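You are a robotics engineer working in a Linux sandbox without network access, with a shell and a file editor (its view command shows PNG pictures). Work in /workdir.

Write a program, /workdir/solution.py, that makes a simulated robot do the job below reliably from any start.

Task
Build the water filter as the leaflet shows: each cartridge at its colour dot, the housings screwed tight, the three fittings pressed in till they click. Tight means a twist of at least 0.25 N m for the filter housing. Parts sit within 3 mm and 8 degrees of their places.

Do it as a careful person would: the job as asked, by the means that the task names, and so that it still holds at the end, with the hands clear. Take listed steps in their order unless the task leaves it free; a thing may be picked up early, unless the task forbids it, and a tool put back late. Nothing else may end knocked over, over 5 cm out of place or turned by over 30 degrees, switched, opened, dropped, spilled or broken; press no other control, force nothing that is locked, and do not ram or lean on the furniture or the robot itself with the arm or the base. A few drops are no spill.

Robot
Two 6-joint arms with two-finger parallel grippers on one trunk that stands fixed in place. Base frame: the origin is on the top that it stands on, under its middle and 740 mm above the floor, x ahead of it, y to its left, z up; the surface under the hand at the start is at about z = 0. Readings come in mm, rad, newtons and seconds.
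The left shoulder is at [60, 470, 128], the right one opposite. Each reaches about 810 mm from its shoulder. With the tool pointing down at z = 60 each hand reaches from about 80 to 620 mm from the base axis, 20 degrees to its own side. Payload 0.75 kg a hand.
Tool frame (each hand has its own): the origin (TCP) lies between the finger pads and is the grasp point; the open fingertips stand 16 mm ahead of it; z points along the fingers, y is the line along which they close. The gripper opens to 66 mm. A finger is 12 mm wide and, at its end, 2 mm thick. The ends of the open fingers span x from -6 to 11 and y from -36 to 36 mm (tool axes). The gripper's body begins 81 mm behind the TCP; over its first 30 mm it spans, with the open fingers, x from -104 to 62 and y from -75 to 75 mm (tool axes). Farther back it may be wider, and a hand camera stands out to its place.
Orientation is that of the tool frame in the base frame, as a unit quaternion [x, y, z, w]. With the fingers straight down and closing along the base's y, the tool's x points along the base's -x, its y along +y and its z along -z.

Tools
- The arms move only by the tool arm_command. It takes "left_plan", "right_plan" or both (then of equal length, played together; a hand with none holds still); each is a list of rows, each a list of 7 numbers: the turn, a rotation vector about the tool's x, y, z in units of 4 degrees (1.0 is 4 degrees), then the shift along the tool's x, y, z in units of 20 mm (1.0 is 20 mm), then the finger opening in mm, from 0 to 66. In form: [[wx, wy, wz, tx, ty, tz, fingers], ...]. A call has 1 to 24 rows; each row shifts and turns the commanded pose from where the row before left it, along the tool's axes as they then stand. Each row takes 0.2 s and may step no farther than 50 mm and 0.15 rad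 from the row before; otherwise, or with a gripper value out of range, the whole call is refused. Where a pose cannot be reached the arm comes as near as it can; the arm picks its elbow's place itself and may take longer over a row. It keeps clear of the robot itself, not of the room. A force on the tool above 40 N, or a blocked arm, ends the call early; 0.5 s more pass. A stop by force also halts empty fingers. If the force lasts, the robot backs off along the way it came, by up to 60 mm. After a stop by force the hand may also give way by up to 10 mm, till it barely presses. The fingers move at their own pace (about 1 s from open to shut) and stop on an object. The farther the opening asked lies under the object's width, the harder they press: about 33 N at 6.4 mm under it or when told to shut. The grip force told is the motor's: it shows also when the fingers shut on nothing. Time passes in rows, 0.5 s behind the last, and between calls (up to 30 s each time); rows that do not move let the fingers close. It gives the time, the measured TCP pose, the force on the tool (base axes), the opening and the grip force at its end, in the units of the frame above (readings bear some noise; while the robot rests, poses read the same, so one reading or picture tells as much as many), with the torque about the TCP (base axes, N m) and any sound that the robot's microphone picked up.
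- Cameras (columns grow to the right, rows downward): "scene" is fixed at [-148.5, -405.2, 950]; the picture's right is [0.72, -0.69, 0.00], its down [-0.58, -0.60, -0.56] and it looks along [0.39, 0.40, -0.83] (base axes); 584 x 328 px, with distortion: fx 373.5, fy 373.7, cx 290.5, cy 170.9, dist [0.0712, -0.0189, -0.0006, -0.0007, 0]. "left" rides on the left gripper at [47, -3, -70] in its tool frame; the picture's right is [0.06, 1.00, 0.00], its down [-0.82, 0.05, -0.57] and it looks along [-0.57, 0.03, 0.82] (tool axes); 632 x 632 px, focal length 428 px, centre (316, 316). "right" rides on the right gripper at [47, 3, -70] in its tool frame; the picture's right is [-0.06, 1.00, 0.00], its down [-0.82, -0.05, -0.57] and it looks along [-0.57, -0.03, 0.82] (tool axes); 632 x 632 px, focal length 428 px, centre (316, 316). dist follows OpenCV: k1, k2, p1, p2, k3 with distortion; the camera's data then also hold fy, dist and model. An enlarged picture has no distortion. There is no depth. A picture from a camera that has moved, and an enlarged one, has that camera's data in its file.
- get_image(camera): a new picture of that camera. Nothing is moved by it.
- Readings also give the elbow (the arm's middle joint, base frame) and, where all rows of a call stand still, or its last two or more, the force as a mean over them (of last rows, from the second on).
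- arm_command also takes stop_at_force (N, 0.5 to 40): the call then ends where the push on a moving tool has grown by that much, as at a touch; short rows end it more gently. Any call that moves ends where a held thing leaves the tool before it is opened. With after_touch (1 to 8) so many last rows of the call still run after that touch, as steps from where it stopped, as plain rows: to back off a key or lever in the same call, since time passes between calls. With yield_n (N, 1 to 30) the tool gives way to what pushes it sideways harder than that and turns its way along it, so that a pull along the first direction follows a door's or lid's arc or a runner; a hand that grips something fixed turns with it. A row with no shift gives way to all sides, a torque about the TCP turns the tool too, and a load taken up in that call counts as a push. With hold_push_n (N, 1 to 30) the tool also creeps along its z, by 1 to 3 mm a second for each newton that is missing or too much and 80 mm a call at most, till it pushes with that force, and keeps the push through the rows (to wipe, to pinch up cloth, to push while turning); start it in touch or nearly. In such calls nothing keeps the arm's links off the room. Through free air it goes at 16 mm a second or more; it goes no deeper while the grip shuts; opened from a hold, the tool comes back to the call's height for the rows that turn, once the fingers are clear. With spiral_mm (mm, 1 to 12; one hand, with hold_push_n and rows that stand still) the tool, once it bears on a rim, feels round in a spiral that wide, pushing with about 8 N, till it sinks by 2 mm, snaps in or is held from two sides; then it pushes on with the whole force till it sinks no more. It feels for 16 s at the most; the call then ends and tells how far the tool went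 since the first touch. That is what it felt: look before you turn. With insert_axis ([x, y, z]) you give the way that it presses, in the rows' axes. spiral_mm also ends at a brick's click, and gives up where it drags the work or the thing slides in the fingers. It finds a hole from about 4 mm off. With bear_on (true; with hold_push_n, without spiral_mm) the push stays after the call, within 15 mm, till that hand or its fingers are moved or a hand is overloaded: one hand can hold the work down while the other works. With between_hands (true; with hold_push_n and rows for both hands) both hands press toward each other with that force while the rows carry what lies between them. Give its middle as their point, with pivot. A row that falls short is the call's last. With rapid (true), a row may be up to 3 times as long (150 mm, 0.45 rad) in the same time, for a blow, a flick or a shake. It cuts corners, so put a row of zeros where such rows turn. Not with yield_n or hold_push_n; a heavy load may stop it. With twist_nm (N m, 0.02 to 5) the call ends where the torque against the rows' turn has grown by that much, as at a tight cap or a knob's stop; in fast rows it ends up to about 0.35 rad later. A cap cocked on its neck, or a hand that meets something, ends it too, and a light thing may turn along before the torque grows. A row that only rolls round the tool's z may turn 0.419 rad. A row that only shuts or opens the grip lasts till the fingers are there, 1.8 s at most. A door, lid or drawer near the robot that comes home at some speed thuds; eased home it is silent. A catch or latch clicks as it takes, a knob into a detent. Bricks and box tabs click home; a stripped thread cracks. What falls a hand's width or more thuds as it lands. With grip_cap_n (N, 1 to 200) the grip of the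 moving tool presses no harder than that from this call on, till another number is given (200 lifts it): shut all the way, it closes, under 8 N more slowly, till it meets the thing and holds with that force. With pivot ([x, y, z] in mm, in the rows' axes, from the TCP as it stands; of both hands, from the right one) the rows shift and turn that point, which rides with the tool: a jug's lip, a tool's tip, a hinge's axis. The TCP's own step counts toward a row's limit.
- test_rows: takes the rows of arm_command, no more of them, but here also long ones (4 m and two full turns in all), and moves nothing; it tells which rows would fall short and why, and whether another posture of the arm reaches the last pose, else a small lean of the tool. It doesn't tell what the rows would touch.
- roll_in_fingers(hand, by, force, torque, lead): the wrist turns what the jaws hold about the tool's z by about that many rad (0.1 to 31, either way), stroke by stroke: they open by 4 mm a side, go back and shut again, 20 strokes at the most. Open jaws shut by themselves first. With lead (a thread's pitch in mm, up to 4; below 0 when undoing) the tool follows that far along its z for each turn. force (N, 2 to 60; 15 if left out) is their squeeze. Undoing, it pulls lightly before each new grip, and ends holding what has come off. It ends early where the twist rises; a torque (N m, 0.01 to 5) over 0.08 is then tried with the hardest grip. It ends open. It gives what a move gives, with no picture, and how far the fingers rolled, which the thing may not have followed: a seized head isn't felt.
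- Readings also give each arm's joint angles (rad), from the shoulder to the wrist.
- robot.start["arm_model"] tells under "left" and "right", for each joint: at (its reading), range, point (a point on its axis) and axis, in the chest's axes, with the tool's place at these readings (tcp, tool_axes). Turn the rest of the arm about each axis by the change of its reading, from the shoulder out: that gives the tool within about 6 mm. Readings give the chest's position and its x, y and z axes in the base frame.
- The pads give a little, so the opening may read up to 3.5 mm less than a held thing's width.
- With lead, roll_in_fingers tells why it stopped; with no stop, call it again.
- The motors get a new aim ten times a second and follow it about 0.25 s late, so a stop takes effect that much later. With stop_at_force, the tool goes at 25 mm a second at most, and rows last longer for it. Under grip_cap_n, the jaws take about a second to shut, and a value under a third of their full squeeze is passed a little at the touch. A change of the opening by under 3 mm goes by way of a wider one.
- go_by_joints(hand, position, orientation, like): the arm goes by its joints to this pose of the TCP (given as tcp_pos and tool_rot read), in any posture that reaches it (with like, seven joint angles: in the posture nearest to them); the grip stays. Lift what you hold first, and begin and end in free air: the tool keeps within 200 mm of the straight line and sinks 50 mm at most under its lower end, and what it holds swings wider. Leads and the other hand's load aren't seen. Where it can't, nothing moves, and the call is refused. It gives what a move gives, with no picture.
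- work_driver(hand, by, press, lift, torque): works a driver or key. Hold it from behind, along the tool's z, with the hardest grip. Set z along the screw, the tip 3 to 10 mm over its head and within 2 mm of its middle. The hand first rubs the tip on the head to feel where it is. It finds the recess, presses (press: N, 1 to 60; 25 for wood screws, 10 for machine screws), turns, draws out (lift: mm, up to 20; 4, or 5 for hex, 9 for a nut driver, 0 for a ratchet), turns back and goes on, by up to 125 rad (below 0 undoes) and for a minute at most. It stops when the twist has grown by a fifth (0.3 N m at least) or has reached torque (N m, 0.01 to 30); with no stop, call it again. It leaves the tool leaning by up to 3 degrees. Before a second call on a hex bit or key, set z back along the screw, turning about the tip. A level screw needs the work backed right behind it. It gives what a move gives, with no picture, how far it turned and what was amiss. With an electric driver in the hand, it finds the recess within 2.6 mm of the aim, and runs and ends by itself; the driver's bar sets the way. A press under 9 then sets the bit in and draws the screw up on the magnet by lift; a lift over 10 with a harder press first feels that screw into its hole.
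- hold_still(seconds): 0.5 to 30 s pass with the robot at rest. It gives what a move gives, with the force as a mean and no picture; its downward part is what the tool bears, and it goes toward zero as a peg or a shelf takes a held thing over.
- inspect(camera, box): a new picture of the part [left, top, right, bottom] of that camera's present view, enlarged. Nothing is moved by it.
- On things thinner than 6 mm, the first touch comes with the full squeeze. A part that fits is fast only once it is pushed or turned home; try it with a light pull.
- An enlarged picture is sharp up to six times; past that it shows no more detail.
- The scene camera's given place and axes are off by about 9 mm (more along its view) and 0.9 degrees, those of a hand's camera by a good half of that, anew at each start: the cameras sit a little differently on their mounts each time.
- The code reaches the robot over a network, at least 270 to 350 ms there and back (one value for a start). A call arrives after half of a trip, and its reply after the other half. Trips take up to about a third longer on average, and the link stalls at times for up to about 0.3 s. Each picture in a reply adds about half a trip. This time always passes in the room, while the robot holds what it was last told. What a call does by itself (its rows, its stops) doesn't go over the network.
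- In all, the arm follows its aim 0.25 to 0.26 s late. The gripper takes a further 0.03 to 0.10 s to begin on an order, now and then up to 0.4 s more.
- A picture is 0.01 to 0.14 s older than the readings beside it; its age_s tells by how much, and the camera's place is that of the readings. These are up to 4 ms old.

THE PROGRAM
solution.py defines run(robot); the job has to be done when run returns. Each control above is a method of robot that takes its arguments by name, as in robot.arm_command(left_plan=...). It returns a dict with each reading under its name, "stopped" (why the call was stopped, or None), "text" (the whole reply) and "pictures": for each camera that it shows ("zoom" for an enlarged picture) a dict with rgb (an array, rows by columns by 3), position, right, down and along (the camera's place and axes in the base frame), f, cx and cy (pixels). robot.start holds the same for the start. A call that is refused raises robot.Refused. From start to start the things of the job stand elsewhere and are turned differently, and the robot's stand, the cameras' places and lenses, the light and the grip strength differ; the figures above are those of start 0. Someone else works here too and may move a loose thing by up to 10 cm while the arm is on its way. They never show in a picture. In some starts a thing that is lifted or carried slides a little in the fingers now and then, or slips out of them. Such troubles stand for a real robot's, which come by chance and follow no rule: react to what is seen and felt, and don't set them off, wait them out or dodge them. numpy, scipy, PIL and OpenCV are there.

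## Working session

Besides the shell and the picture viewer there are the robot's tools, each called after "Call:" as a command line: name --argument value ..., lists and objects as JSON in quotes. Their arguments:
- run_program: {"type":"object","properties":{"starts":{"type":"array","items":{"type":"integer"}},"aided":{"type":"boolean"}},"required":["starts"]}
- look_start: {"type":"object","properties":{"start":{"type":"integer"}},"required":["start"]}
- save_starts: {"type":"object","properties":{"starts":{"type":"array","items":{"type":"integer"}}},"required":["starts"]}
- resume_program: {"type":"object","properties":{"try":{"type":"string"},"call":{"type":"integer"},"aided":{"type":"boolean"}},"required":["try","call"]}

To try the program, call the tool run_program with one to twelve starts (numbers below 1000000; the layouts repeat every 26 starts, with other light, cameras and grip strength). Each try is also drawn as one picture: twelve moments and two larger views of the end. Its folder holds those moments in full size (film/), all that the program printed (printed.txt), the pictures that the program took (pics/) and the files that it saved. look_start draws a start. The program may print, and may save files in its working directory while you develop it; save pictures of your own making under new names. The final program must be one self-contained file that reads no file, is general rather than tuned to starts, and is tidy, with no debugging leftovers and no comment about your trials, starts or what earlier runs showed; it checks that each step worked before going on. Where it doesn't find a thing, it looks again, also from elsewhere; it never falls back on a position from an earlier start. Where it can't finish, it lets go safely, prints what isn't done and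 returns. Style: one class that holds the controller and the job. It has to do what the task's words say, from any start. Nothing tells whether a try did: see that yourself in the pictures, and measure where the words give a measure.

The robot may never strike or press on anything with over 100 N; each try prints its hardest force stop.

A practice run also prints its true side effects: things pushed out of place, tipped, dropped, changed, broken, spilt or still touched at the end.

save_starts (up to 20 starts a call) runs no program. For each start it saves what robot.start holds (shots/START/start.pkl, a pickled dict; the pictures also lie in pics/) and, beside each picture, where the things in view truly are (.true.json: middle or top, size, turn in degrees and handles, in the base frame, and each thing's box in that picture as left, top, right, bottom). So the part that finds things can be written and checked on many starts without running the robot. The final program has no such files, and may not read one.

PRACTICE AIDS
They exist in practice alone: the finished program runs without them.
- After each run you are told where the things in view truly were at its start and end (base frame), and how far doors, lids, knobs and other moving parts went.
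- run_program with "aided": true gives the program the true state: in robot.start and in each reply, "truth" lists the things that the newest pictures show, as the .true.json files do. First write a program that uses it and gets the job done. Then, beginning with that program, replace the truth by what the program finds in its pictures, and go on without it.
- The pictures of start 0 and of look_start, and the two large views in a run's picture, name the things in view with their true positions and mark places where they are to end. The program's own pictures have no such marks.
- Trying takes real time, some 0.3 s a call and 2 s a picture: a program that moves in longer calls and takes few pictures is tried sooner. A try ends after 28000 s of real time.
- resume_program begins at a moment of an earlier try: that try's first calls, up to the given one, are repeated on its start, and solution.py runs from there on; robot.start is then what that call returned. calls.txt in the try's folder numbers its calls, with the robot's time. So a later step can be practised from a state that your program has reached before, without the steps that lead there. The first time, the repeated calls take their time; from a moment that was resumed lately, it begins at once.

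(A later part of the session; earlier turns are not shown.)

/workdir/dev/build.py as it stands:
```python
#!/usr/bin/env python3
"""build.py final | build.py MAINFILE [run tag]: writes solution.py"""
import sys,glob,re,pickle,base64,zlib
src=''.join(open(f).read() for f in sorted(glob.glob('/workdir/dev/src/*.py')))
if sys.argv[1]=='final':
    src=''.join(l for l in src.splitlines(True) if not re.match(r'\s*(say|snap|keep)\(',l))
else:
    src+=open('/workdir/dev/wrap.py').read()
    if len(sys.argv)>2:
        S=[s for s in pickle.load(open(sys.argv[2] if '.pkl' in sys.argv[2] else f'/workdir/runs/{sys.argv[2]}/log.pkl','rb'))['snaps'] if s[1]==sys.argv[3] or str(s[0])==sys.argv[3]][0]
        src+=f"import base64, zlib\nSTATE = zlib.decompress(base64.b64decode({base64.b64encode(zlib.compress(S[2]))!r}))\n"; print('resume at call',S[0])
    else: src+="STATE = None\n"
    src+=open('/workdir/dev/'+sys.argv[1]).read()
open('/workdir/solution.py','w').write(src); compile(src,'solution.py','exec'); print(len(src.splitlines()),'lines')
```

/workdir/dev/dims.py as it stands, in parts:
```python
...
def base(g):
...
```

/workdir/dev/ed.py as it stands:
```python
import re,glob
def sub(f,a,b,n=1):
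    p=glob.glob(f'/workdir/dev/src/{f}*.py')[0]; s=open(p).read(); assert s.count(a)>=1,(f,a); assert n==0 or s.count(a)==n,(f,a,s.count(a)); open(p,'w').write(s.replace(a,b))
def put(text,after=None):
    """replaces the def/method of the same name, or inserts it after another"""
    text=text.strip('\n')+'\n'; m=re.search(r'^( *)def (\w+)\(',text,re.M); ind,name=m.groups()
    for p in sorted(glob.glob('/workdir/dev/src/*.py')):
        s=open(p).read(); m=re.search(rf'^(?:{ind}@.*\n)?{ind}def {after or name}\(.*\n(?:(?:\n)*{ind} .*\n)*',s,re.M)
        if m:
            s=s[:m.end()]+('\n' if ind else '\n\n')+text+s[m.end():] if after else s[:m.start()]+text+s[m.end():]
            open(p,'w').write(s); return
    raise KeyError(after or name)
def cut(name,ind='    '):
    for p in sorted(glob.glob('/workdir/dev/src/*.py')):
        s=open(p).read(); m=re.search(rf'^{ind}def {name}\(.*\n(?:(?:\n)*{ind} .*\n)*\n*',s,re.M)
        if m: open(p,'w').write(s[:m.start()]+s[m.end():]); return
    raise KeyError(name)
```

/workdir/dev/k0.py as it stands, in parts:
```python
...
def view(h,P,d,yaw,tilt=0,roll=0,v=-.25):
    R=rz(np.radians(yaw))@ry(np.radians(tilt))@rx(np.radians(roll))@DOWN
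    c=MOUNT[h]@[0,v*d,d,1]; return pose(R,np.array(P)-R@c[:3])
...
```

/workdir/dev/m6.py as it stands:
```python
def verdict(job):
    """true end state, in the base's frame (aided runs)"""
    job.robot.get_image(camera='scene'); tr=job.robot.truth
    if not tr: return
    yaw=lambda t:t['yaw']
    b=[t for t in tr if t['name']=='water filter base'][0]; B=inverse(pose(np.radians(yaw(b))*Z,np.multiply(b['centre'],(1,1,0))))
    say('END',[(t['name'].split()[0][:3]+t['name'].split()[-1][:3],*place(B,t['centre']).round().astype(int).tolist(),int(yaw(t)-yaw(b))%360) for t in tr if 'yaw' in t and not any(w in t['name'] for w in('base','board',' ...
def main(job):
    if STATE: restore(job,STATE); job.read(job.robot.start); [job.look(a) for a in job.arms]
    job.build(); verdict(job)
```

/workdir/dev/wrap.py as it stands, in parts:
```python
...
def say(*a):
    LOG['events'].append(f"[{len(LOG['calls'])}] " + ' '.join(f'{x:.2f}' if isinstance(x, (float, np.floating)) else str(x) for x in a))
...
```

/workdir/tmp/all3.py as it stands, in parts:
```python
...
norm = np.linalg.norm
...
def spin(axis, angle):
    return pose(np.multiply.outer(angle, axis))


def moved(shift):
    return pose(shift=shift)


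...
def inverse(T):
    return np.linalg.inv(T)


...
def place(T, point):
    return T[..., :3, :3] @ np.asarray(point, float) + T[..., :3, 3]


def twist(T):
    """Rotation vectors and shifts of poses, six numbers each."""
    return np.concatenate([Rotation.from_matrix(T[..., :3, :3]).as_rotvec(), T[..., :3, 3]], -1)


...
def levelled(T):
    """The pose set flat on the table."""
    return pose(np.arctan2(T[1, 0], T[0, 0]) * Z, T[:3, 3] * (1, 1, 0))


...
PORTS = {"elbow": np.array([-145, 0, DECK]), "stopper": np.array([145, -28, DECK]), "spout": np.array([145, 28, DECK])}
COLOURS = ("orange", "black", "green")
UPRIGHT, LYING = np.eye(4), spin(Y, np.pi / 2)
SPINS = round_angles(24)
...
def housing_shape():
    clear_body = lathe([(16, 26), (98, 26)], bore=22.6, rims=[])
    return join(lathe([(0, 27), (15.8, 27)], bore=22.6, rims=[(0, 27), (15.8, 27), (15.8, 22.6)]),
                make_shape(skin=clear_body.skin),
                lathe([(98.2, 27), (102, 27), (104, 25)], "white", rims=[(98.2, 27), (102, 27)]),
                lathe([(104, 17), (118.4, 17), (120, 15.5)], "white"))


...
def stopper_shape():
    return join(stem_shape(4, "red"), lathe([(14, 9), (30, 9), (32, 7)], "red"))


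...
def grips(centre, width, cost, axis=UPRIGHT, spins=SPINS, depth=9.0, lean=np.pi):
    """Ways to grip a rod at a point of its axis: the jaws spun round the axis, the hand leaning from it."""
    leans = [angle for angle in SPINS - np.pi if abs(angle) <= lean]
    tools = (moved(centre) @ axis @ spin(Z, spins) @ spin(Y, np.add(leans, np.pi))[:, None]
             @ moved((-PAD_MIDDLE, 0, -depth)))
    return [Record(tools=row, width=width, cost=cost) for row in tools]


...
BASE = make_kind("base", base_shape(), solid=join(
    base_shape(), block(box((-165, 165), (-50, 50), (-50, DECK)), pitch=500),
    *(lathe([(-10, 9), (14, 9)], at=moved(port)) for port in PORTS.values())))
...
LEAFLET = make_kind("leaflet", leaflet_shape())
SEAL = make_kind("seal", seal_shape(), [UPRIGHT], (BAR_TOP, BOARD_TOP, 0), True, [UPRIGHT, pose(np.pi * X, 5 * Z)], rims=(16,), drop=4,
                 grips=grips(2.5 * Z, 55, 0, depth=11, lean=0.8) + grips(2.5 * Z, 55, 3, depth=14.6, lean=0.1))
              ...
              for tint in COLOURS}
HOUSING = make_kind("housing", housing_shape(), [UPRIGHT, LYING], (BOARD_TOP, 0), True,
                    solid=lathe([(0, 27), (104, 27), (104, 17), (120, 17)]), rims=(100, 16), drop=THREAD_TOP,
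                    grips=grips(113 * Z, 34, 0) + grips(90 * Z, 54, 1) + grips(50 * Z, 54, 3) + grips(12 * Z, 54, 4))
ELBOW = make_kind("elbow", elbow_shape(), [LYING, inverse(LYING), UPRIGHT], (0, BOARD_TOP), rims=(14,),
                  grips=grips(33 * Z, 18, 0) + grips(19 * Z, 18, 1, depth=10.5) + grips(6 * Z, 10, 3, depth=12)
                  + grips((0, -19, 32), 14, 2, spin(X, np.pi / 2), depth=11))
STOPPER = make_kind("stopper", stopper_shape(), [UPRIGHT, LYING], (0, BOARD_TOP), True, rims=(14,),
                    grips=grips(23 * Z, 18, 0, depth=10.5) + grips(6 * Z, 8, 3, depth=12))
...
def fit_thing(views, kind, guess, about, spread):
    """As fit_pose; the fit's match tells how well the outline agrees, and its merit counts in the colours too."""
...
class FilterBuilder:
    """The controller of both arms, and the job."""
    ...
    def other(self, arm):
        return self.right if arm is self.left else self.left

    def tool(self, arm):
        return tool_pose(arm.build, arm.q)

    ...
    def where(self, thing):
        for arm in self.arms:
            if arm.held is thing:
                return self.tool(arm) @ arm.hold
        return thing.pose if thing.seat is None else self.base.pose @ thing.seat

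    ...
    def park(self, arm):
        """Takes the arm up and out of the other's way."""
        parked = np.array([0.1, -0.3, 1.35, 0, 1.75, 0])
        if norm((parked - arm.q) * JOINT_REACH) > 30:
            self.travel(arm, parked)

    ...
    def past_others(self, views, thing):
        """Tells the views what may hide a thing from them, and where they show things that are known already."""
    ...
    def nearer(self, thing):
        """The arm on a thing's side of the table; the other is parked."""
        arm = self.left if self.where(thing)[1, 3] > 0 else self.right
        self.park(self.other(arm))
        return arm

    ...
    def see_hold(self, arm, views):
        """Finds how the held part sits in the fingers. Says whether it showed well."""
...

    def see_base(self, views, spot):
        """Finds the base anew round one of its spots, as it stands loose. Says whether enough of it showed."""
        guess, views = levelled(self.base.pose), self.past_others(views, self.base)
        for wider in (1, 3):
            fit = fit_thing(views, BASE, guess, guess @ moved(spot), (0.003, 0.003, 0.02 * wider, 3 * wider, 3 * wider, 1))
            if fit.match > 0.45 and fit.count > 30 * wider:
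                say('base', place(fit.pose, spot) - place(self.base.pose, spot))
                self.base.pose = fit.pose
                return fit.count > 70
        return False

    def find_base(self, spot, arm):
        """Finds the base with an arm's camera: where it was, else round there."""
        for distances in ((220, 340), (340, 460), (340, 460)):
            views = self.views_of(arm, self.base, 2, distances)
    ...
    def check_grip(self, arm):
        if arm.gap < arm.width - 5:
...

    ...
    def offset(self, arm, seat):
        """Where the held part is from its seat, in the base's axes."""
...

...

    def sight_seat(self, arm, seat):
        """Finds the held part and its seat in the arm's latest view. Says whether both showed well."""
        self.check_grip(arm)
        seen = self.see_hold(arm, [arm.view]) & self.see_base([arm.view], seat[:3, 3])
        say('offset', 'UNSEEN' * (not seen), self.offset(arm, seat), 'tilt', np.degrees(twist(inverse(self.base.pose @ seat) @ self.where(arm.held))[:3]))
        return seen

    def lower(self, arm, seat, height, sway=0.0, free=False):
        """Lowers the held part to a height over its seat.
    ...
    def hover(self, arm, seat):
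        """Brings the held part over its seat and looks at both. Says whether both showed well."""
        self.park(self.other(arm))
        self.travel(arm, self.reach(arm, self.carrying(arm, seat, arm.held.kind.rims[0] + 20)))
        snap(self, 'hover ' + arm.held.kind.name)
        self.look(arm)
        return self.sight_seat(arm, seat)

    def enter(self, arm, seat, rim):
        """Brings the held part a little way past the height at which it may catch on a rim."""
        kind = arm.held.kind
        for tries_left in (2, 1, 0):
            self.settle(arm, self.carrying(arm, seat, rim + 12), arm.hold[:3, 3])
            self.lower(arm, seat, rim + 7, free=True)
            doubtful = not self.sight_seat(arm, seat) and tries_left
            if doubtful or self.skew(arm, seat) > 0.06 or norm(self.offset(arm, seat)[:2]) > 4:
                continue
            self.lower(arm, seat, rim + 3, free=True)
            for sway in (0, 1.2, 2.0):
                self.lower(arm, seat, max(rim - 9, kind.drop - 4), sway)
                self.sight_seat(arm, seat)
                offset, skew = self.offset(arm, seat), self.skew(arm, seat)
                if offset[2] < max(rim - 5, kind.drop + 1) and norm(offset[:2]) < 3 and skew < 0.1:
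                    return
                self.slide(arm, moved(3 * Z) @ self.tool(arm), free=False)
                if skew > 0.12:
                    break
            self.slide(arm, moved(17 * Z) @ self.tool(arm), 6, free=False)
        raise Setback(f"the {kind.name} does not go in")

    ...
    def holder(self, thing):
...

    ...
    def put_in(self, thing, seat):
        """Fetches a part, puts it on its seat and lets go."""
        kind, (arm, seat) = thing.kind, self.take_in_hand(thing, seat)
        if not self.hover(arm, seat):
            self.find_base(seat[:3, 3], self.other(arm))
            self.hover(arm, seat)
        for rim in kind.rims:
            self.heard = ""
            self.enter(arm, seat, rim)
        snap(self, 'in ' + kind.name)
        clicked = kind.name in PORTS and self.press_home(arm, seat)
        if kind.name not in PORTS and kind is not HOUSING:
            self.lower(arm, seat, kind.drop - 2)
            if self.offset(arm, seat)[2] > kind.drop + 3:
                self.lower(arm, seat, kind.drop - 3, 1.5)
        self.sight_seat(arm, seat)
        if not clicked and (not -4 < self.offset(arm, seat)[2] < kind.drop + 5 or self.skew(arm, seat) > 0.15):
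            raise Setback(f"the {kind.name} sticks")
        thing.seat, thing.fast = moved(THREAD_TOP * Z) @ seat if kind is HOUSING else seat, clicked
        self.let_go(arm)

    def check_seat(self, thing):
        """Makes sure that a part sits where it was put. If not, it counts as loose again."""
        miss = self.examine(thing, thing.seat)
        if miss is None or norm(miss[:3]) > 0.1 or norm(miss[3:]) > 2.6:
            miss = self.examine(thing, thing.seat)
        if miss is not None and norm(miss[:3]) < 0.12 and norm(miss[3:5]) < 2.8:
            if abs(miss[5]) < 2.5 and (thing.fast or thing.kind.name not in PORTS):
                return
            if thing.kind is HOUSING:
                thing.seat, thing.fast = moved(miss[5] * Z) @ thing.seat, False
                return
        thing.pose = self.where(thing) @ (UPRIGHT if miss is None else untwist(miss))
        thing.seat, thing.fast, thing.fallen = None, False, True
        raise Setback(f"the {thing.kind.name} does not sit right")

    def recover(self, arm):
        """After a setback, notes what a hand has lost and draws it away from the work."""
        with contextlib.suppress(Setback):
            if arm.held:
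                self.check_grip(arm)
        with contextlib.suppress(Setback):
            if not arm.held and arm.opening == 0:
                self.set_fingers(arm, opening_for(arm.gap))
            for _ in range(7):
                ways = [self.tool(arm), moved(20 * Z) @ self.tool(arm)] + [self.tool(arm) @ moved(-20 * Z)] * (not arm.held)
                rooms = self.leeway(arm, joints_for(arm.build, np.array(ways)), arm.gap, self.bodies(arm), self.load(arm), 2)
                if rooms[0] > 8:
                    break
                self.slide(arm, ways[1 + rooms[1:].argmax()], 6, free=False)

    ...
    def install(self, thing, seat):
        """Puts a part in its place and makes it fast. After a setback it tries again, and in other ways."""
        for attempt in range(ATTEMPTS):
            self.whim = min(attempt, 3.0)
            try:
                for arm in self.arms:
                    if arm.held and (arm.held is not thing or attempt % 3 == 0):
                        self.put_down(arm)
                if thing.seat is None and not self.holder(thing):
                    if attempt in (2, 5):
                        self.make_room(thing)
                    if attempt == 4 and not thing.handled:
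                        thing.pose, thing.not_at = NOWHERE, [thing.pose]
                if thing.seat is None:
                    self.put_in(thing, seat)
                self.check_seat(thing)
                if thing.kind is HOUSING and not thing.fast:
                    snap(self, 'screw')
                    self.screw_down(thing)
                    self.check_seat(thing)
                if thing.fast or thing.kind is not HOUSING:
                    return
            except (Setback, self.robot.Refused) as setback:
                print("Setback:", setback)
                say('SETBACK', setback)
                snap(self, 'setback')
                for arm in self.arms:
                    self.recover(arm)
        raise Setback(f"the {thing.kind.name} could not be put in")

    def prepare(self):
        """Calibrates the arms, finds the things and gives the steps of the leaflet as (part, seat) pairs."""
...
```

View /workdir/tmp/a.png

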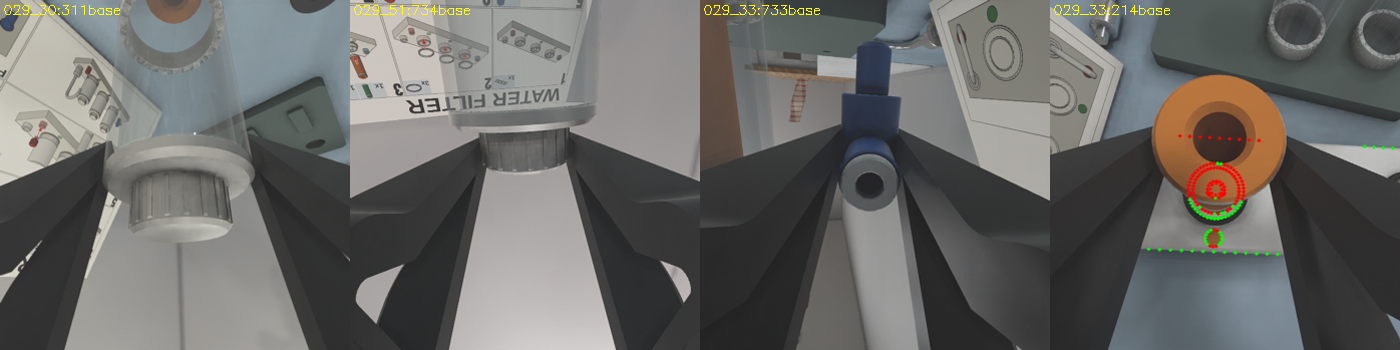

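```bash
cd /workdir/dev; python - <<'E'
from ed import *
put('''
    def see_base(self, views, spot):
        """Finds the base anew round one of its spots. Says whether it was there; None if too little of it is in view."""
        guess, views = levelled(self.base.pose), self.past_others(views, self.base)
        for wider, least in ((1, 20), (3, 90)):
            fit = fit_thing(views, BASE, guess, guess @ moved(spot), (0.003, 0.003, 0.02 * wider, 3 * wider, 3 * wider, 1))
            if fit.count < least:
                return None if fit.count < 50 else False
            if fit.match > 0.45:
                say('base', place(fit.pose, spot) - place(self.base.pose, spot))
                self.base.pose = fit.pose if fit.count > 35 else self.base.pose
                return True
        return False
''')
put('''
    def sight_seat(self, arm, seat):
        """Finds the held part and its seat in the arm's latest view. Gives what see_hold and see_base say."""
        self.check_grip(arm)
        seen = self.see_hold(arm, [arm.view]), self.see_base([arm.view], seat[:3, 3])
        say('offset', '' if all(seen) else seen, self.offset(arm, seat), 'tilt', np.degrees(twist(inverse(self.base.pose @ seat) @ self.where(arm.held))[:3]))
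        return seen
''')
sub('h_',"looks at both. Says whether both showed well.","looks at both. Says whether the base was seen there.")
sub('h_',"        return self.sight_seat(arm, seat)\n","        return self.sight_seat(arm, seat)[1]\n")
sub('h_',"            doubtful = not self.sight_seat(arm, seat) and tries_left\n","            part_seen, base_seen = self.sight_seat(arm, seat)\n            doubtful = tries_left and (not part_seen or base_seen is False)\n")
sub('i_',"self.find_base(seat[:3, 3], self.other(arm))","self.find_base(seat[:3, 3], arm)")
sub('i_',"                    self.recover(arm)\n","""                    self.recover(arm)
                if attempt:
                    self.park_both()
""")
put('''
    def park_both(self):
        for arm in self.arms * 2:
            with contextlib.suppress(Setback):
                self.park(arm)
''',after='park')
sub('i_',"            with contextlib.suppress(Setback):\n                self.park(arm)\n","        self.park_both()\n")
sub('i_',"                if thing.seat is None and not self.holder(thing):\n","                if thing.seat is None and not self.holder(thing):\n                    if attempt in (3, 6):\n                        self.find_base(seat[:3, 3], self.nearer(self.base))\n")
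sub('c_',"UPRIGHT, LYING = np.eye(4), spin(Y, np.pi / 2)","UPRIGHT, LYING, INVERTED = spin(Y, np.radians([0, 90, 180]))")
sub('c_',"stopper_shape(), [UPRIGHT, LYING]","stopper_shape(), [UPRIGHT, LYING, INVERTED]")
sub('c_',"housing_shape(), [UPRIGHT, LYING]","housing_shape(), [UPRIGHT, LYING, INVERTED]")
sub('c_',"[LYING, inverse(LYING), UPRIGHT]","[LYING, inverse(LYING), UPRIGHT, INVERTED]")
sub('c_',"grips(6 * Z,","grips(4.5 * Z,",2)
E
python build.py m6.py; python lint.py; W=100 ./ev 029_39 'fit#|base \[|hold|SNAP' | awk -F'[][]' '$2>=722 && $2<=737' | tail -5; for s in 27 32; do ./sb 029_$s sticks 7 'fit#|base \[|hold|SNAP' | head -7; done; grep -h "examined" ../runs/029*/events.txt | grep -E "elbow|spout" | sed 's/.*examined//' | tr -d '[]' | awk '{printf "%s %s; ",substr($1,1,1),$4}'
```

```text
1965 lines
[727] offset UNSEEN [-0.19 -0.69 8.63] tilt [-0.55 0.08 0.99]
[728] robot: heard: snap
[729] lowered to -3 [-0.46 -1.93 0.13] [-0.2 5.9 3.1] 
[729] offset UNSEEN [0.37 2.64 -0.21] tilt [-0.25 -0.2 1.55]
[737] examined elbow [0.15 -1.14 7.96 1.11 -0.35 -0.03] 0.72 0.47
[126] offset [-0.72 0.7 23.44] tilt [0.97 -0. -0.67]
[128] lowered to 19 [-0.69 -0.86 20.06] [-0.7 1.2 0.6] 
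[130] lowered to 7 [0.28 0.08 7.52] [0.4 -1.8 -1.] 
[130] offset [0.23 -0.02 7.52] tilt [-0.73 1.83 -0.87]
[132] lowered to 2 [-0.25 -1.05 7.47] [-1.4 3.5 5.2] 
[134] lowered to 1 [-0.56 -1.12 7.04] [0. 1.2 3.5] sway
[134] offset [-0.1 -0.2 7.97] tilt [7.57 -7.48 -0.72]
[186] lowered to 23 [0.27 0.57 24.62] [0. -0.1 -0.8] 
[186] offset [0.46 0.66 24.55] tilt [0.6 -0.47 -0.05]
[188] lowered to 19 [-0.59 -0.59 18.7] [0.2 -1.2 -0.3] 
[190] lowered to 7 [0.26 0.19 8.98] [-1.1 -0.4 -1.] 
[190] offset [-0.49 -0.65 6.73] tilt [1.11 -1.42 -0.]
[192] lowered to 2 [-0.66 -0.27 5.8] [-1. 4.8 4.1] 
[192] offset [-0.53 -0.55 6.62] tilt [6.37 -6.51 0.57]
e -1.; s -1.85; e -1.59; s -0.89; e 0.81; s -1.75; e -2.64; s 0.57; s 0.56; e 2.07; s -0.9; e -1.37; s 3.62; s 3.7; e 7.96; e 8.66; e -2.41; s 0.22; e -0.98; s 2.46; s 2.67; e -0.19; 
```

```bash
cd /workdir/dev; python - <<'E'
from ed import *
sub('c_',"rims=(16,), drop=4","rims=(16,), drop=7")
sub('i_','''        if kind.name not in PORTS and kind is not HOUSING:
            self.lower(arm, seat, kind.drop - 2)
            if self.offset(arm, seat)[2] > kind.drop + 3:
                self.lower(arm, seat, kind.drop - 3, 1.5)
''','''        for sway in (0, 1.5):
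            if kind.name not in PORTS and self.offset(arm, seat)[2] > kind.drop + 2.5:
                self.lower(arm, seat, kind.drop - 2, sway)
''')
sub('i_',"norm(miss[:3]) > 0.1 or","norm(miss[:3]) > 0.085 or"); sub('i_',"norm(miss[:3]) < 0.12 and","norm(miss[:3]) < 0.105 and")
E
for r in 027_5 029_36 029_51; do W=90 ./ev $r 'fit#|base \[|hold|SNAP|SETB' | grep -B2 -A1 "thing left" | cut -c1-60 | tr '\n' ' '; echo; done
cat m6.py > m7.py; cat >> m7.py <<'E'
_send = FilterBuilder.send
DROPS = {}
def send(self, arm, aims, **k):
    name = arm.held and arm.held.kind.name.split()[-1]
    if name in DROPS and arm.opening == 0 and traceback.extract_stack()[-3].name == 'travel':
        n = max(1, int(DROPS.pop(name) * len(aims)))
        _send(self, arm, aims[:n]); arm.opening = arm.gap + 6; _send(self, arm, [aims[n - 1]] * 3); arm.opening = 0; _send(self, arm, [aims[n - 1]] * 8)
        say('DROPPED', name, self.tool(arm)[:3, 3]); arm.aim_known = False
        return 'dropped ' + name
    return _send(self, arm, aims, **k)
FilterBuilder.send = send
_main = main
def main(job):
    r = np.random.default_rng(int(abs(job.left.q[0]) * 1e5))
    DROPS.update({k: r.uniform(0, 0.3) for k in r.permutation(['seal', 'cartridge', 'housing', 'spout'])[:3]}); _main(job)
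E
python build.py m7.py; python lint.py
```

```text
[569] at grip [-0.22 0.24 0.36 0.79 0.82 -0.3] [570] gap 8.30 of 10 [573] robot: heard: thud | stopped in row 18 (right hand): t [573] lost 0.10 10 
[421] at grip [0.08 0.06 -0.18 -0.29 -0.18 -1.43] [422] gap 53.10 of 54 [424] robot: stopped in row 12 (right hand): the held thing  [424] lost 0.30 54 
[994] at grip [0.06 0.09 -0.13 2.17 -0.85 -1.87] [995] gap 16.60 of 18 [997] robot: stopped in row 8 (left hand): the held thing le [997] lost 0.00 18 
1979 lines
```

Call:
run_program --starts '[42,45,47,48,49,50,27,51]' --aided true

```text
start 42: the program ran to its end; ended at 2439 s after 886 calls; force stops 0; side effects: none; picture: runs/030_start42/film.png
truly, at the start (base frame, mm): water filter base middle [339.0, 40.0, 26.0], turned 38.0 degrees; housing seal middle [283.0, 277.0, 31.0], turned -90.0 degrees; orange filter cartridge middle [368.0, 390.0, 55.0], turned -90.0 degrees; housing seal middle [368.0, 277.0, 31.0], turned -90.0 degrees; black filter cartridge middle [409.0, 526.0, 50.0], turned -98.0 degrees; housing seal middle [453.0, 277.0, 31.0], turned -90.0 degrees; green filter cartridge middle [61.0, 255.0, 50.0], turned 26.0 degrees; filter housing middle [283.0, -250.0, 80.0], turned -90.0 degrees; filter housing middle [365.0, -290.0, 80.0], turned 135.0 degrees; filter housing middle [453.0, -275.0, 80.0], turned -21.0 degrees; inlet elbow middle [562.0, -267.0, 8.0], turned -2.0 degrees; filter spout middle [393.0, -485.0, 10.0], turned -176.0 degrees; drain stopper middle [156.0, -143.0, 16.0], turned 16.0 degrees; housing board middle [368.0, -310.0, 10.0], turned -90.0 degrees; cartridge board middle [368.0, 330.0, 14.0], turned -90.0 degrees; water filter leaflet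 middle [625.0, -5.0, 133.0], turned -91.0 degrees
truly, at the end (base frame, mm): water filter base middle [339.0, 39.0, 26.0], turned 39.0 degrees; housing seal middle [339.0, 38.0, 31.0], turned -21.0 degrees; orange filter cartridge middle [272.0, -14.0, 78.0], turned 121.0 degrees; housing seal middle [271.0, -14.0, 31.0], turned -51.0 degrees; black filter cartridge middle [339.0, 39.0, 78.0], turned 118.0 degrees; housing seal middle [404.0, 92.0, 31.0], turned -50.0 degrees; green filter cartridge middle [405.0, 91.0, 78.0], turned -2.0 degrees; filter housing middle [272.0, -14.0, 93.0], turned 82.0 degrees; filter housing middle [339.0, 39.0, 93.0], turned -175.0 degrees; filter housing middle [405.0, 91.0, 93.0], turned 70.0 degrees; inlet elbow middle [230.0, -58.0, 49.0], turned 39.0 degrees; filter spout middle [453.0, 127.0, 112.0], turned 38.0 degrees; drain stopper middle [469.0, 107.0, 44.0], turned -35.0 degrees; cartridge board middle [368.0, 330.0, 14.0], turned -90.0 degrees; housing board middle [368.0, -310.0, 10.0], turned -90.0 degrees
Setback: the left arm dropped cartridge
Setback: the right arm dropped housing
Setback: the right arm stopped in row 12 (right hand): the held thing left the tool; the commanded pose is now the measured one
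Setback: the right arm stopped in row 9 (right hand): the held thing left the tool; the commanded pose is now the measured one
Setback: the right arm dropped spout
calls 886 pics 229 real 3257 cpu 308

start 45: the program ran to its end; ended at 2075 s after 753 calls; force stops 0; side effects: filter elbow on the floor; picture: runs/030_start45/film.png
truly, at the start (base frame, mm): water filter base middle [273.0, -7.0, 26.0], turned -111.0 degrees; housing seal middle [243.0, 255.0, 31.0], turned -92.0 degrees; orange filter cartridge middle [357.0, 439.0, 50.0], turned -60.0 degrees; housing seal middle [328.0, 253.0, 31.0], turned -92.0 degrees; black filter cartridge middle [557.0, 491.0, 50.0], turned 20.0 degrees; housing seal middle [412.0, 250.0, 31.0], turned -92.0 degrees; green filter cartridge middle [246.0, 368.0, 55.0], turned -92.0 degrees; filter housing middle [288.0, -295.0, 80.0], turned -65.0 degrees; filter housing middle [368.0, -250.0, 80.0], turned -90.0 degrees; filter housing middle [445.0, -281.0, 80.0], turned 0.0 degrees; inlet elbow middle [602.0, -267.0, 8.0], turned 28.0 degrees; filter spout middle [568.0, -426.0, 10.0], turned 49.0 degrees; drain stopper middle [102.0, -328.0, 16.0], turned 16.0 degrees; cartridge board middle [329.0, 306.0, 14.0], turned -92.0 degrees; housing board middle [368.0, -310.0, 10.0], turned -90.0 degrees; water filter leaflet middle [618.0, 10.0, 133.0], turned -90.0 degrees
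truly, at the end (base frame, mm): water filter base middle [275.0, -6.0, 26.0], turned -111.0 degrees; orange filter cartridge middle [305.0, 73.0, 78.0], turned -171.0 degrees; black filter cartridge middle [275.0, -6.0, 78.0], turned 151.0 degrees; green filter cartridge middle [245.0, -86.0, 78.0], turned 83.0 degrees; filter housing middle [245.0, -86.0, 93.0], turned 86.0 degrees; filter housing middle [305.0, 73.0, 93.0], turned 174.0 degrees; filter housing middle [275.0, -6.0, 93.0], turned 107.0 degrees; inlet elbow middle [248.0, -701.0, -732.0], turned -36.0 degrees; filter spout middle [568.0, -426.0, 10.0], turned 49.0 degrees; drain stopper middle [102.0, -328.0, 16.0], turned 16.0 degrees; cartridge board middle [329.0, 306.0, 14.0], turned -92.0 degrees; housing board middle [368.0, -310.0, 10.0], turned -90.0 degrees
Setback: the left arm dropped seal
Setback: the right arm dropped housing
Setback: the right arm stopped in row 11 (right hand): the held thing left the tool; the commanded pose is now the measured one
Setback: there is no way to grip the elbow
Setback: there is no free way for the right arm
Setback: there is no free way for the right arm
Setback: there is no place to put the elbow down
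Setback: there is no free way for the right arm
Setback: there is no free way for the right arm
Setback: there is no place to put the elbow down
Setback: there is no free way for the right arm
Giving up: the elbow could not be put in
Not done: elbow, stopper, spout
calls 753 pics 172 real 2863 cpu 231

start 47: the program ran to its end; ended at 2224 s after 836 calls; force stops 0; side effects: none; picture: runs/030_start47/film.png
truly, at the start (base frame, mm): water filter base middle [306.0, 11.0, 26.0], turned -125.0 degrees; housing seal middle [283.0, 277.0, 31.0], turned -90.0 degrees; orange filter cartridge middle [368.0, 390.0, 55.0], turned -90.0 degrees; housing seal middle [368.0, 277.0, 31.0], turned -90.0 degrees; black filter cartridge middle [453.0, 390.0, 55.0], turned -90.0 degrees; housing seal middle [453.0, 277.0, 31.0], turned -90.0 degrees; green filter cartridge middle [240.0, 511.0, 50.0], turned -126.0 degrees; filter housing middle [260.0, -273.0, 80.0], turned -14.0 degrees; filter housing middle [346.0, -359.0, 80.0], turned 160.0 degrees; filter housing middle [371.0, -244.0, 80.0], turned -123.0 degrees; inlet elbow middle [123.0, -293.0, 8.0], turned 112.0 degrees; filter spout middle [573.0, -376.0, 10.0], turned 91.0 degrees; drain stopper middle [470.0, -175.0, 16.0], turned 29.0 degrees; cartridge board middle [368.0, 330.0, 14.0], turned -90.0 degrees; housing board middle [368.0, -310.0, 10.0], turned -90.0 degrees; water filter leaflet middle [624.0, -36.0, 133.0], turned -91.0 degrees
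truly, at the end (base frame, mm): water filter base middle [306.0, 9.0, 26.0], turned -124.0 degrees; housing seal middle [353.0, 79.0, 31.0], turned -64.0 degrees; orange filter cartridge middle [354.0, 79.0, 78.0], turned 115.0 degrees; housing seal middle [307.0, 9.0, 31.0], turned -34.0 degrees; black filter cartridge middle [307.0, 9.0, 78.0], turned 56.0 degrees; green filter cartridge middle [259.0, -62.0, 78.0], turned 34.0 degrees; filter housing middle [306.0, 9.0, 93.0], turned 154.0 degrees; filter housing middle [259.0, -62.0, 93.0], turned -45.0 degrees; filter housing middle [354.0, 79.0, 93.0], turned 107.0 degrees; inlet elbow middle [380.0, 134.0, 49.0], turned -125.0 degrees; filter spout middle [224.0, -110.0, 112.0], turned -125.0 degrees; drain stopper middle [202.0, -96.0, 44.0], turned -50.0 degrees; cartridge board middle [368.0, 330.0, 14.0], turned -90.0 degrees; housing board middle [368.0, -310.0, 10.0], turned -90.0 degrees
Setback: the left arm dropped seal
Setback: the left arm dropped cartridge
Setback: the right arm dropped spout
calls 836 pics 209 real 3179 cpu 256

start 48: the program ran to its end; ended at 2110 s after 788 calls; force stops 0; side effects: none; picture: runs/030_start48/film.png
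truly, at the start (base frame, mm): water filter base middle [256.0, 53.0, 26.0], turned -163.0 degrees; housing seal middle [283.0, 277.0, 31.0], turned -90.0 degrees; orange filter cartridge middle [296.0, 495.0, 50.0], turned -133.0 degrees; housing seal middle [368.0, 277.0, 31.0], turned -90.0 degrees; black filter cartridge middle [453.0, 390.0, 55.0], turned -90.0 degrees; housing seal middle [453.0, 277.0, 31.0], turned -90.0 degrees; green filter cartridge middle [75.0, 306.0, 50.0], turned 171.0 degrees; filter housing middle [256.0, -225.0, 80.0], turned -8.0 degrees; filter housing middle [418.0, -338.0, 80.0], turned -55.0 degrees; filter housing middle [446.0, -244.0, 80.0], turned 138.0 degrees; inlet elbow middle [603.0, -425.0, 8.0], turned -51.0 degrees; filter spout middle [330.0, -112.0, 10.0], turned 31.0 degrees; drain stopper middle [133.0, -155.0, 16.0], turned -46.0 degrees; cartridge board middle [368.0, 330.0, 14.0], turned -90.0 degrees; water filter leaflet middle [624.0, 34.0, 133.0], turned -91.0 degrees; housing board middle [368.0, -310.0, 10.0], turned -90.0 degrees
truly, at the end (base frame, mm): water filter base middle [255.0, 54.0, 26.0], turned -163.0 degrees; orange filter cartridge middle [336.0, 79.0, 78.0], turned 146.0 degrees; black filter cartridge middle [256.0, 54.0, 78.0], turned 107.0 degrees; housing seal middle [175.0, 29.0, 31.0], turned -71.0 degrees; green filter cartridge middle [174.0, 29.0, 78.0], turned -158.0 degrees; filter housing middle [337.0, 79.0, 93.0], turned 138.0 degrees; filter housing middle [174.0, 29.0, 93.0], turned 75.0 degrees; filter housing middle [255.0, 54.0, 93.0], turned -76.0 degrees; filter spout middle [116.0, 14.0, 112.0], turned -164.0 degrees; drain stopper middle [109.0, 38.0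, 44.0], turned 17.0 degrees; cartridge board middle [368.0, 330.0, 14.0], turned -90.0 degrees; housing board middle [368.0, -310.0, 10.0], turned -90.0 degrees
Setback: the left arm dropped seal
Setback: the left arm dropped cartridge
Setback: there is no way to grip the elbow
Setback: there is no way to grip the elbow
Setback: the right arm dropped spout
calls 788 pics 199 real 3050 cpu 243

start 49: the program ran to its end; ended at 2354 s after 875 calls; force stops 0; side effects: none; picture: runs/030_start49/film.png
truly, at the start (base frame, mm): water filter base middle [261.0, 78.0, 26.0], turned 6.0 degrees; housing seal middle [283.0, 277.0, 31.0], turned -90.0 degrees; orange filter cartridge middle [368.0, 390.0, 55.0], turned -90.0 degrees; housing seal middle [368.0, 277.0, 31.0], turned -90.0 degrees; housing seal middle [453.0, 277.0, 31.0], turned -90.0 degrees; green filter cartridge middle [283.0, 390.0, 55.0], turned -90.0 degrees; filter housing middle [239.0, -193.0, 80.0], turned -96.0 degrees; filter housing middle [332.0, -245.0, 80.0], turned 169.0 degrees; filter housing middle [423.0, -288.0, 80.0], turned 74.0 degrees; inlet elbow middle [123.0, -293.0, 8.0], turned -155.0 degrees; filter spout middle [454.0, -553.0, 10.0], turned 66.0 degrees; drain stopper middle [214.0, -437.0, 16.0], turned -78.0 degrees; cartridge board middle [368.0, 330.0, 14.0], turned -90.0 degrees; housing board middle [317.0, -262.0, 10.0], turned -96.0 degrees; water filter leaflet middle [606.0, -15.0, 133.0], turned -89.0 degrees
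truly, at the end (base frame, mm): water filter base middle [261.0, 78.0, 26.0], turned 6.0 degrees; orange filter cartridge middle [177.0, 69.0, 78.0], turned 126.0 degrees; black filter cartridge middle [261.0, 78.0, 78.0], turned -169.0 degrees; green filter cartridge middle [346.0, 88.0, 78.0], turned -83.0 degrees; filter housing middle [177.0, 69.0, 93.0], turned -168.0 degrees; filter housing middle [261.0, 78.0, 93.0], turned -59.0 degrees; filter housing middle [346.0, 88.0, 93.0], turned -149.0 degrees; inlet elbow middle [119.0, 54.0, 49.0], turned 11.0 degrees; filter spout middle [406.0, 93.0, 112.0], turned 8.0 degrees; drain stopper middle [408.0, 67.0, 44.0], turned -164.0 degrees; cartridge board middle [368.0, 330.0, 14.0], turned -90.0 degrees; housing board middle [317.0, -262.0, 10.0], turned -96.0 degrees
Setback: there is no free way for the left arm
Setback: the left arm dropped cartridge
Setback: the base is nowhere to be seen
Setback: the right arm dropped housing
Setback: the housing is not where it was
Setback: there is no free way for the right arm
Setback: the right arm fell short
Setback: the right arm fell short
Setback: the right arm fell short
Setback: the right arm dropped spout
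calls 875 pics 222 real 3287 cpu 267

start 50: the program ran to its end; ended at 2141 s after 787 calls; force stops 0; side effects: none; picture: runs/030_start50/film.png
truly, at the start (base frame, mm): water filter base middle [252.0, 36.0, 26.0], turned 3.0 degrees; housing seal middle [253.0, 244.0, 31.0], turned -88.0 degrees; orange filter cartridge middle [311.0, 515.0, 50.0], turned -124.0 degrees; housing seal middle [338.0, 247.0, 31.0], turned -88.0 degrees; black filter cartridge middle [517.0, 498.0, 50.0], turned 178.0 degrees; housing seal middle [423.0, 250.0, 31.0], turned -88.0 degrees; green filter cartridge middle [250.0, 357.0, 55.0], turned -88.0 degrees; filter housing middle [233.0, -319.0, 80.0], turned -149.0 degrees; filter housing middle [308.0, -227.0, 80.0], turned 159.0 degrees; filter housing middle [406.0, -256.0, 80.0], turned 30.0 degrees; inlet elbow middle [367.0, -94.0, 8.0], turned -56.0 degrees; filter spout middle [510.0, -491.0, 10.0], turned -9.0 degrees; drain stopper middle [583.0, -364.0, 16.0], turned -44.0 degrees; cartridge board middle [337.0, 300.0, 14.0], turned -88.0 degrees; housing board middle [324.0, -287.0, 10.0], turned -94.0 degrees; water filter leaflet middle [606.0, 2.0, 133.0], turned -94.0 degrees
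truly, at the end (base frame, mm): water filter base middle [252.0, 35.0, 26.0], turned 3.0 degrees; housing seal middle [167.0, 31.0, 31.0], turned -107.0 degrees; orange filter cartridge middle [167.0, 31.0, 78.0], turned 72.0 degrees; housing seal middle [252.0, 35.0, 31.0], turned 93.0 degrees; black filter cartridge middle [252.0, 35.0, 78.0], turned -179.0 degrees; housing seal middle [337.0, 40.0, 31.0], turned 93.0 degrees; green filter cartridge middle [337.0, 40.0, 78.0], turned -161.0 degrees; filter housing middle [337.0, 40.0, 93.0], turned -3.0 degrees; filter housing middle [167.0, 31.0, 93.0], turned 67.0 degrees; filter housing middle [252.0, 35.0, 93.0], turned 132.0 degrees; inlet elbow middle [109.0, 19.0, 49.0], turned 9.0 degrees; filter spout middle [397.0, 41.0, 112.0], turned 4.0 degrees; drain stopper middle [398.0, 15.0, 44.0], turned 121.0 degrees; cartridge board middle [337.0, 300.0, 14.0], turned -88.0 degrees; housing board middle [324.0, -287.0, 10.0], turned -94.0 degrees
Setback: the left arm dropped seal
Setback: the left arm dropped cartridge
Setback: the right arm dropped housing
calls 787 pics 199 real 2939 cpu 232

start 27: the program ran to its end; ended at 2342 s after 893 calls; force stops 0; side effects: none; picture: runs/030_start27/film.png
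truly, at the start (base frame, mm): water filter base middle [345.0, 6.0, 26.0], turned 68.0 degrees; housing seal middle [283.0, 277.0, 31.0], turned -90.0 degrees; orange filter cartridge middle [368.0, 390.0, 55.0], turned -90.0 degrees; housing seal middle [368.0, 277.0, 31.0], turned -90.0 degrees; black filter cartridge middle [453.0, 390.0, 55.0], turned -90.0 degrees; housing seal middle [453.0, 277.0, 31.0], turned -90.0 degrees; green filter cartridge middle [449.0, 520.0, 50.0], turned -21.0 degrees; filter housing middle [295.0, -295.0, 80.0], turned -170.0 degrees; filter housing middle [368.0, -250.0, 80.0], turned -90.0 degrees; filter housing middle [479.0, -298.0, 80.0], turned 72.0 degrees; inlet elbow middle [560.0, -370.0, 8.0], turned -18.0 degrees; filter spout middle [255.0, -449.0, 10.0], turned 4.0 degrees; drain stopper middle [460.0, -480.0, 16.0], turned -30.0 degrees; cartridge board middle [368.0, 330.0, 14.0], turned -90.0 degrees; housing board middle [368.0, -310.0, 10.0], turned -90.0 degrees; water filter leaflet middle [626.0, 27.0, 133.0], turned -91.0 degrees
truly, at the end (base frame, mm): water filter base middle [336.0, 8.0, 26.0], turned 67.0 degrees; housing seal middle [337.0, 8.0, 31.0], turned -158.0 degrees; orange filter cartridge middle [304.0, -71.0, 78.0], turned -54.0 degrees; black filter cartridge middle [337.0, 8.0, 78.0], turned 83.0 degrees; housing seal middle [369.0, 85.0, 31.0], turned -157.0 degrees; green filter cartridge middle [370.0, 86.0, 78.0], turned 52.0 degrees; filter housing middle [336.0, 8.0, 93.0], turned -6.0 degrees; filter housing middle [303.0, -70.0, 93.0], turned 13.0 degrees; filter housing middle [369.0, 86.0, 93.0], turned -152.0 degrees; inlet elbow middle [288.0, -129.0, 49.0], turned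 67.0 degrees; filter spout middle [394.0, 140.0, 112.0], turned 66.0 degrees; drain stopper middle [419.0, 131.0, 44.0], turned 127.0 degrees; cartridge board middle [368.0, 330.0, 14.0], turned -90.0 degrees; housing board middle [368.0, -310.0, 10.0], turned -90.0 degrees
Setback: the left arm dropped seal
Setback: the left arm dropped cartridge
Setback: the right arm dropped housing
Setback: the housing does not go in
Setback: there is no way to bring the stopper to its place
calls 893 pics 224 real 3188 cpu 249

start 51: the program ran to its end; ended at 3480 s after 1234 calls; force stops 0; side effects: none; picture: runs/030_start51/film.png
truly, at the start (base frame, mm): water filter base middle [424.0, 6.0, 26.0], turned 80.0 degrees; housing seal middle [283.0, 277.0, 31.0], turned -90.0 degrees; orange filter cartridge middle [366.0, 473.0, 50.0], turned 106.0 degrees; housing seal middle [368.0, 277.0, 31.0], turned -90.0 degrees; black filter cartridge middle [503.0, 470.0, 50.0], turned 3.0 degrees; housing seal middle [453.0, 277.0, 31.0], turned -90.0 degrees; green filter cartridge middle [122.0, 301.0, 50.0], turned 153.0 degrees; filter housing middle [313.0, -372.0, 80.0], turned 26.0 degrees; filter housing middle [387.0, -276.0, 80.0], turned -88.0 degrees; filter housing middle [480.0, -254.0, 80.0], turned 70.0 degrees; inlet elbow middle [69.0, -196.0, 8.0], turned -104.0 degrees; filter spout middle [364.0, -499.0, 10.0], turned -175.0 degrees; drain stopper middle [253.0, -109.0, 16.0], turned -152.0 degrees; cartridge board middle [368.0, 330.0, 14.0], turned -90.0 degrees; water filter leaflet middle [627.0, 25.0, 133.0], turned -90.0 degrees; housing board middle [389.0, -336.0, 10.0], turned -88.0 degrees
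truly, at the end (base frame, mm): water filter base middle [422.0, 7.0, 26.0], turned 81.0 degrees; housing seal middle [436.0, 91.0, 30.0], turned 44.0 degrees; orange filter cartridge middle [408.0, -77.0, 78.0], turned -24.0 degrees; black filter cartridge middle [422.0, 7.0, 78.0], turned 159.0 degrees; green filter cartridge middle [436.0, 91.0, 78.0], turned -127.0 degrees; filter housing middle [436.0, 91.0, 93.0], turned -66.0 degrees; filter housing middle [422.0, 7.0, 93.0], turned 92.0 degrees; filter housing middle [408.0, -77.0, 93.0], turned 86.0 degrees; inlet elbow middle [407.0, -138.0, 49.0], turned 82.0 degrees; filter spout middle [448.0, 149.0, 112.0], turned 80.0 degrees; drain stopper middle [473.0, 145.0, 44.0], turned -146.0 degrees; housing board middle [389.0, -336.0, 10.0], turned -88.0 degrees; cartridge board middle [368.0, 330.0, 14.0], turned -90.0 degrees
Setback: the left arm dropped seal
Setback: the right arm dropped housing
Setback: there is no way to grip the housing
Setback: the housing is nowhere to be seen
Setback: the base is nowhere to be seen
Setback: the base is nowhere to be seen
Setback: the base is nowhere to be seen
Setback: the right arm stopped in row 17 (right hand): the held thing left the tool; the commanded pose is now the measured one
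Setback: the right arm dropped spout
Setback: the spout does not sit right
calls 1234 pics 316 real 4095 cpu 447
```

```bash
cd /workdir/dev; ls; wc -l src/*.py; cat ev; cat sb; cat build.py
```

```text
build.py
c1.py
cal1.py
cal2.py
cal3.py
cal4.py
d2.py
d3.py
d4.py
dims.py
e1.py
e2.py
e3.py
e4.py
e5.py
e6.py
ed.py
ev
f1.py
f2.py
fake.py
fr1.py
fr2.py
fr3.py
geo1.py
geo2.py
j1.py
j2.py
j3.py
k0.py
lib.py
lint.py
m1.py
m2.py
m3.py
m4.py
m5.py
m6.py
m7.py
off.py
s1.py
s2.py
s3.py
s4.py
s5.py
s6.py
s7.py
s8.py
s9.py
sb
show.py
src
t1.py
t2.py
t3.py
vc.py
vf.py
wrap.py
   221 src/a_geo.py
   113 src/b_shapes.py
   216 src/c_parts.py
   316 src/d_vision.py
   235 src/e_motion.py
   301 src/f_look.py
   114 src/g_plan.py
   187 src/h_act.py
   187 src/i_job.py
  1890 total
#!/bin/bash
# ev [run] : events without the fits
cd /workdir/runs; d=${1:-$(ls -d 0*|tail -1)}; d=${d/_s*t/_}; d=${d/_/_start}; echo $d; grep -vE "${2:-fit#| base \[| hold \[}" $d/events.txt | tr -s ' ' | sed 's/\.0\b//g;s/\[ /[/g;s/ \]/]/g' | cut -c1-${W:-200}
#!/bin/bash
# sb run pattern [lines] [exclude]: the events before the first such setback
W=${W:-105} ./ev $1 "${4:- base \[|fit#.* base|gap |SNAP|lowered|hold}" | grep -m1 -B${3:-4} "SETBACK.*$2" | sed 's/array//g'
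#!/usr/bin/env python3
"""build.py final | build.py MAINFILE [run tag]: writes solution.py"""
import sys,glob,re,pickle,base64,zlib
src=''.join(open(f).read() for f in sorted(glob.glob('/workdir/dev/src/*.py')))
if sys.argv[1]=='final':
    src=''.join(l for l in src.splitlines(True) if not re.match(r'\s*(say|snap|keep)\(',l))
else:
    src+=open('/workdir/dev/wrap.py').read()
    if len(sys.argv)>2:
        S=[s for s in pickle.load(open(sys.argv[2] if '.pkl' in sys.argv[2] else f'/workdir/runs/{sys.argv[2]}/log.pkl','rb'))['snaps'] if s[1]==sys.argv[3] or str(s[0])==sys.argv[3]][0]
        src+=f"import base64, zlib\nSTATE = zlib.decompress(base64.b64decode({base64.b64encode(zlib.compress(S[2]))!r}))\n"; print('resume at call',S[0])
    else: src+="STATE = None\n"
    src+=open('/workdir/dev/'+sys.argv[1]).read()
open('/workdir/solution.py','w').write(src); compile(src,'solution.py','exec'); print(len(src.splitlines()),'lines')
```

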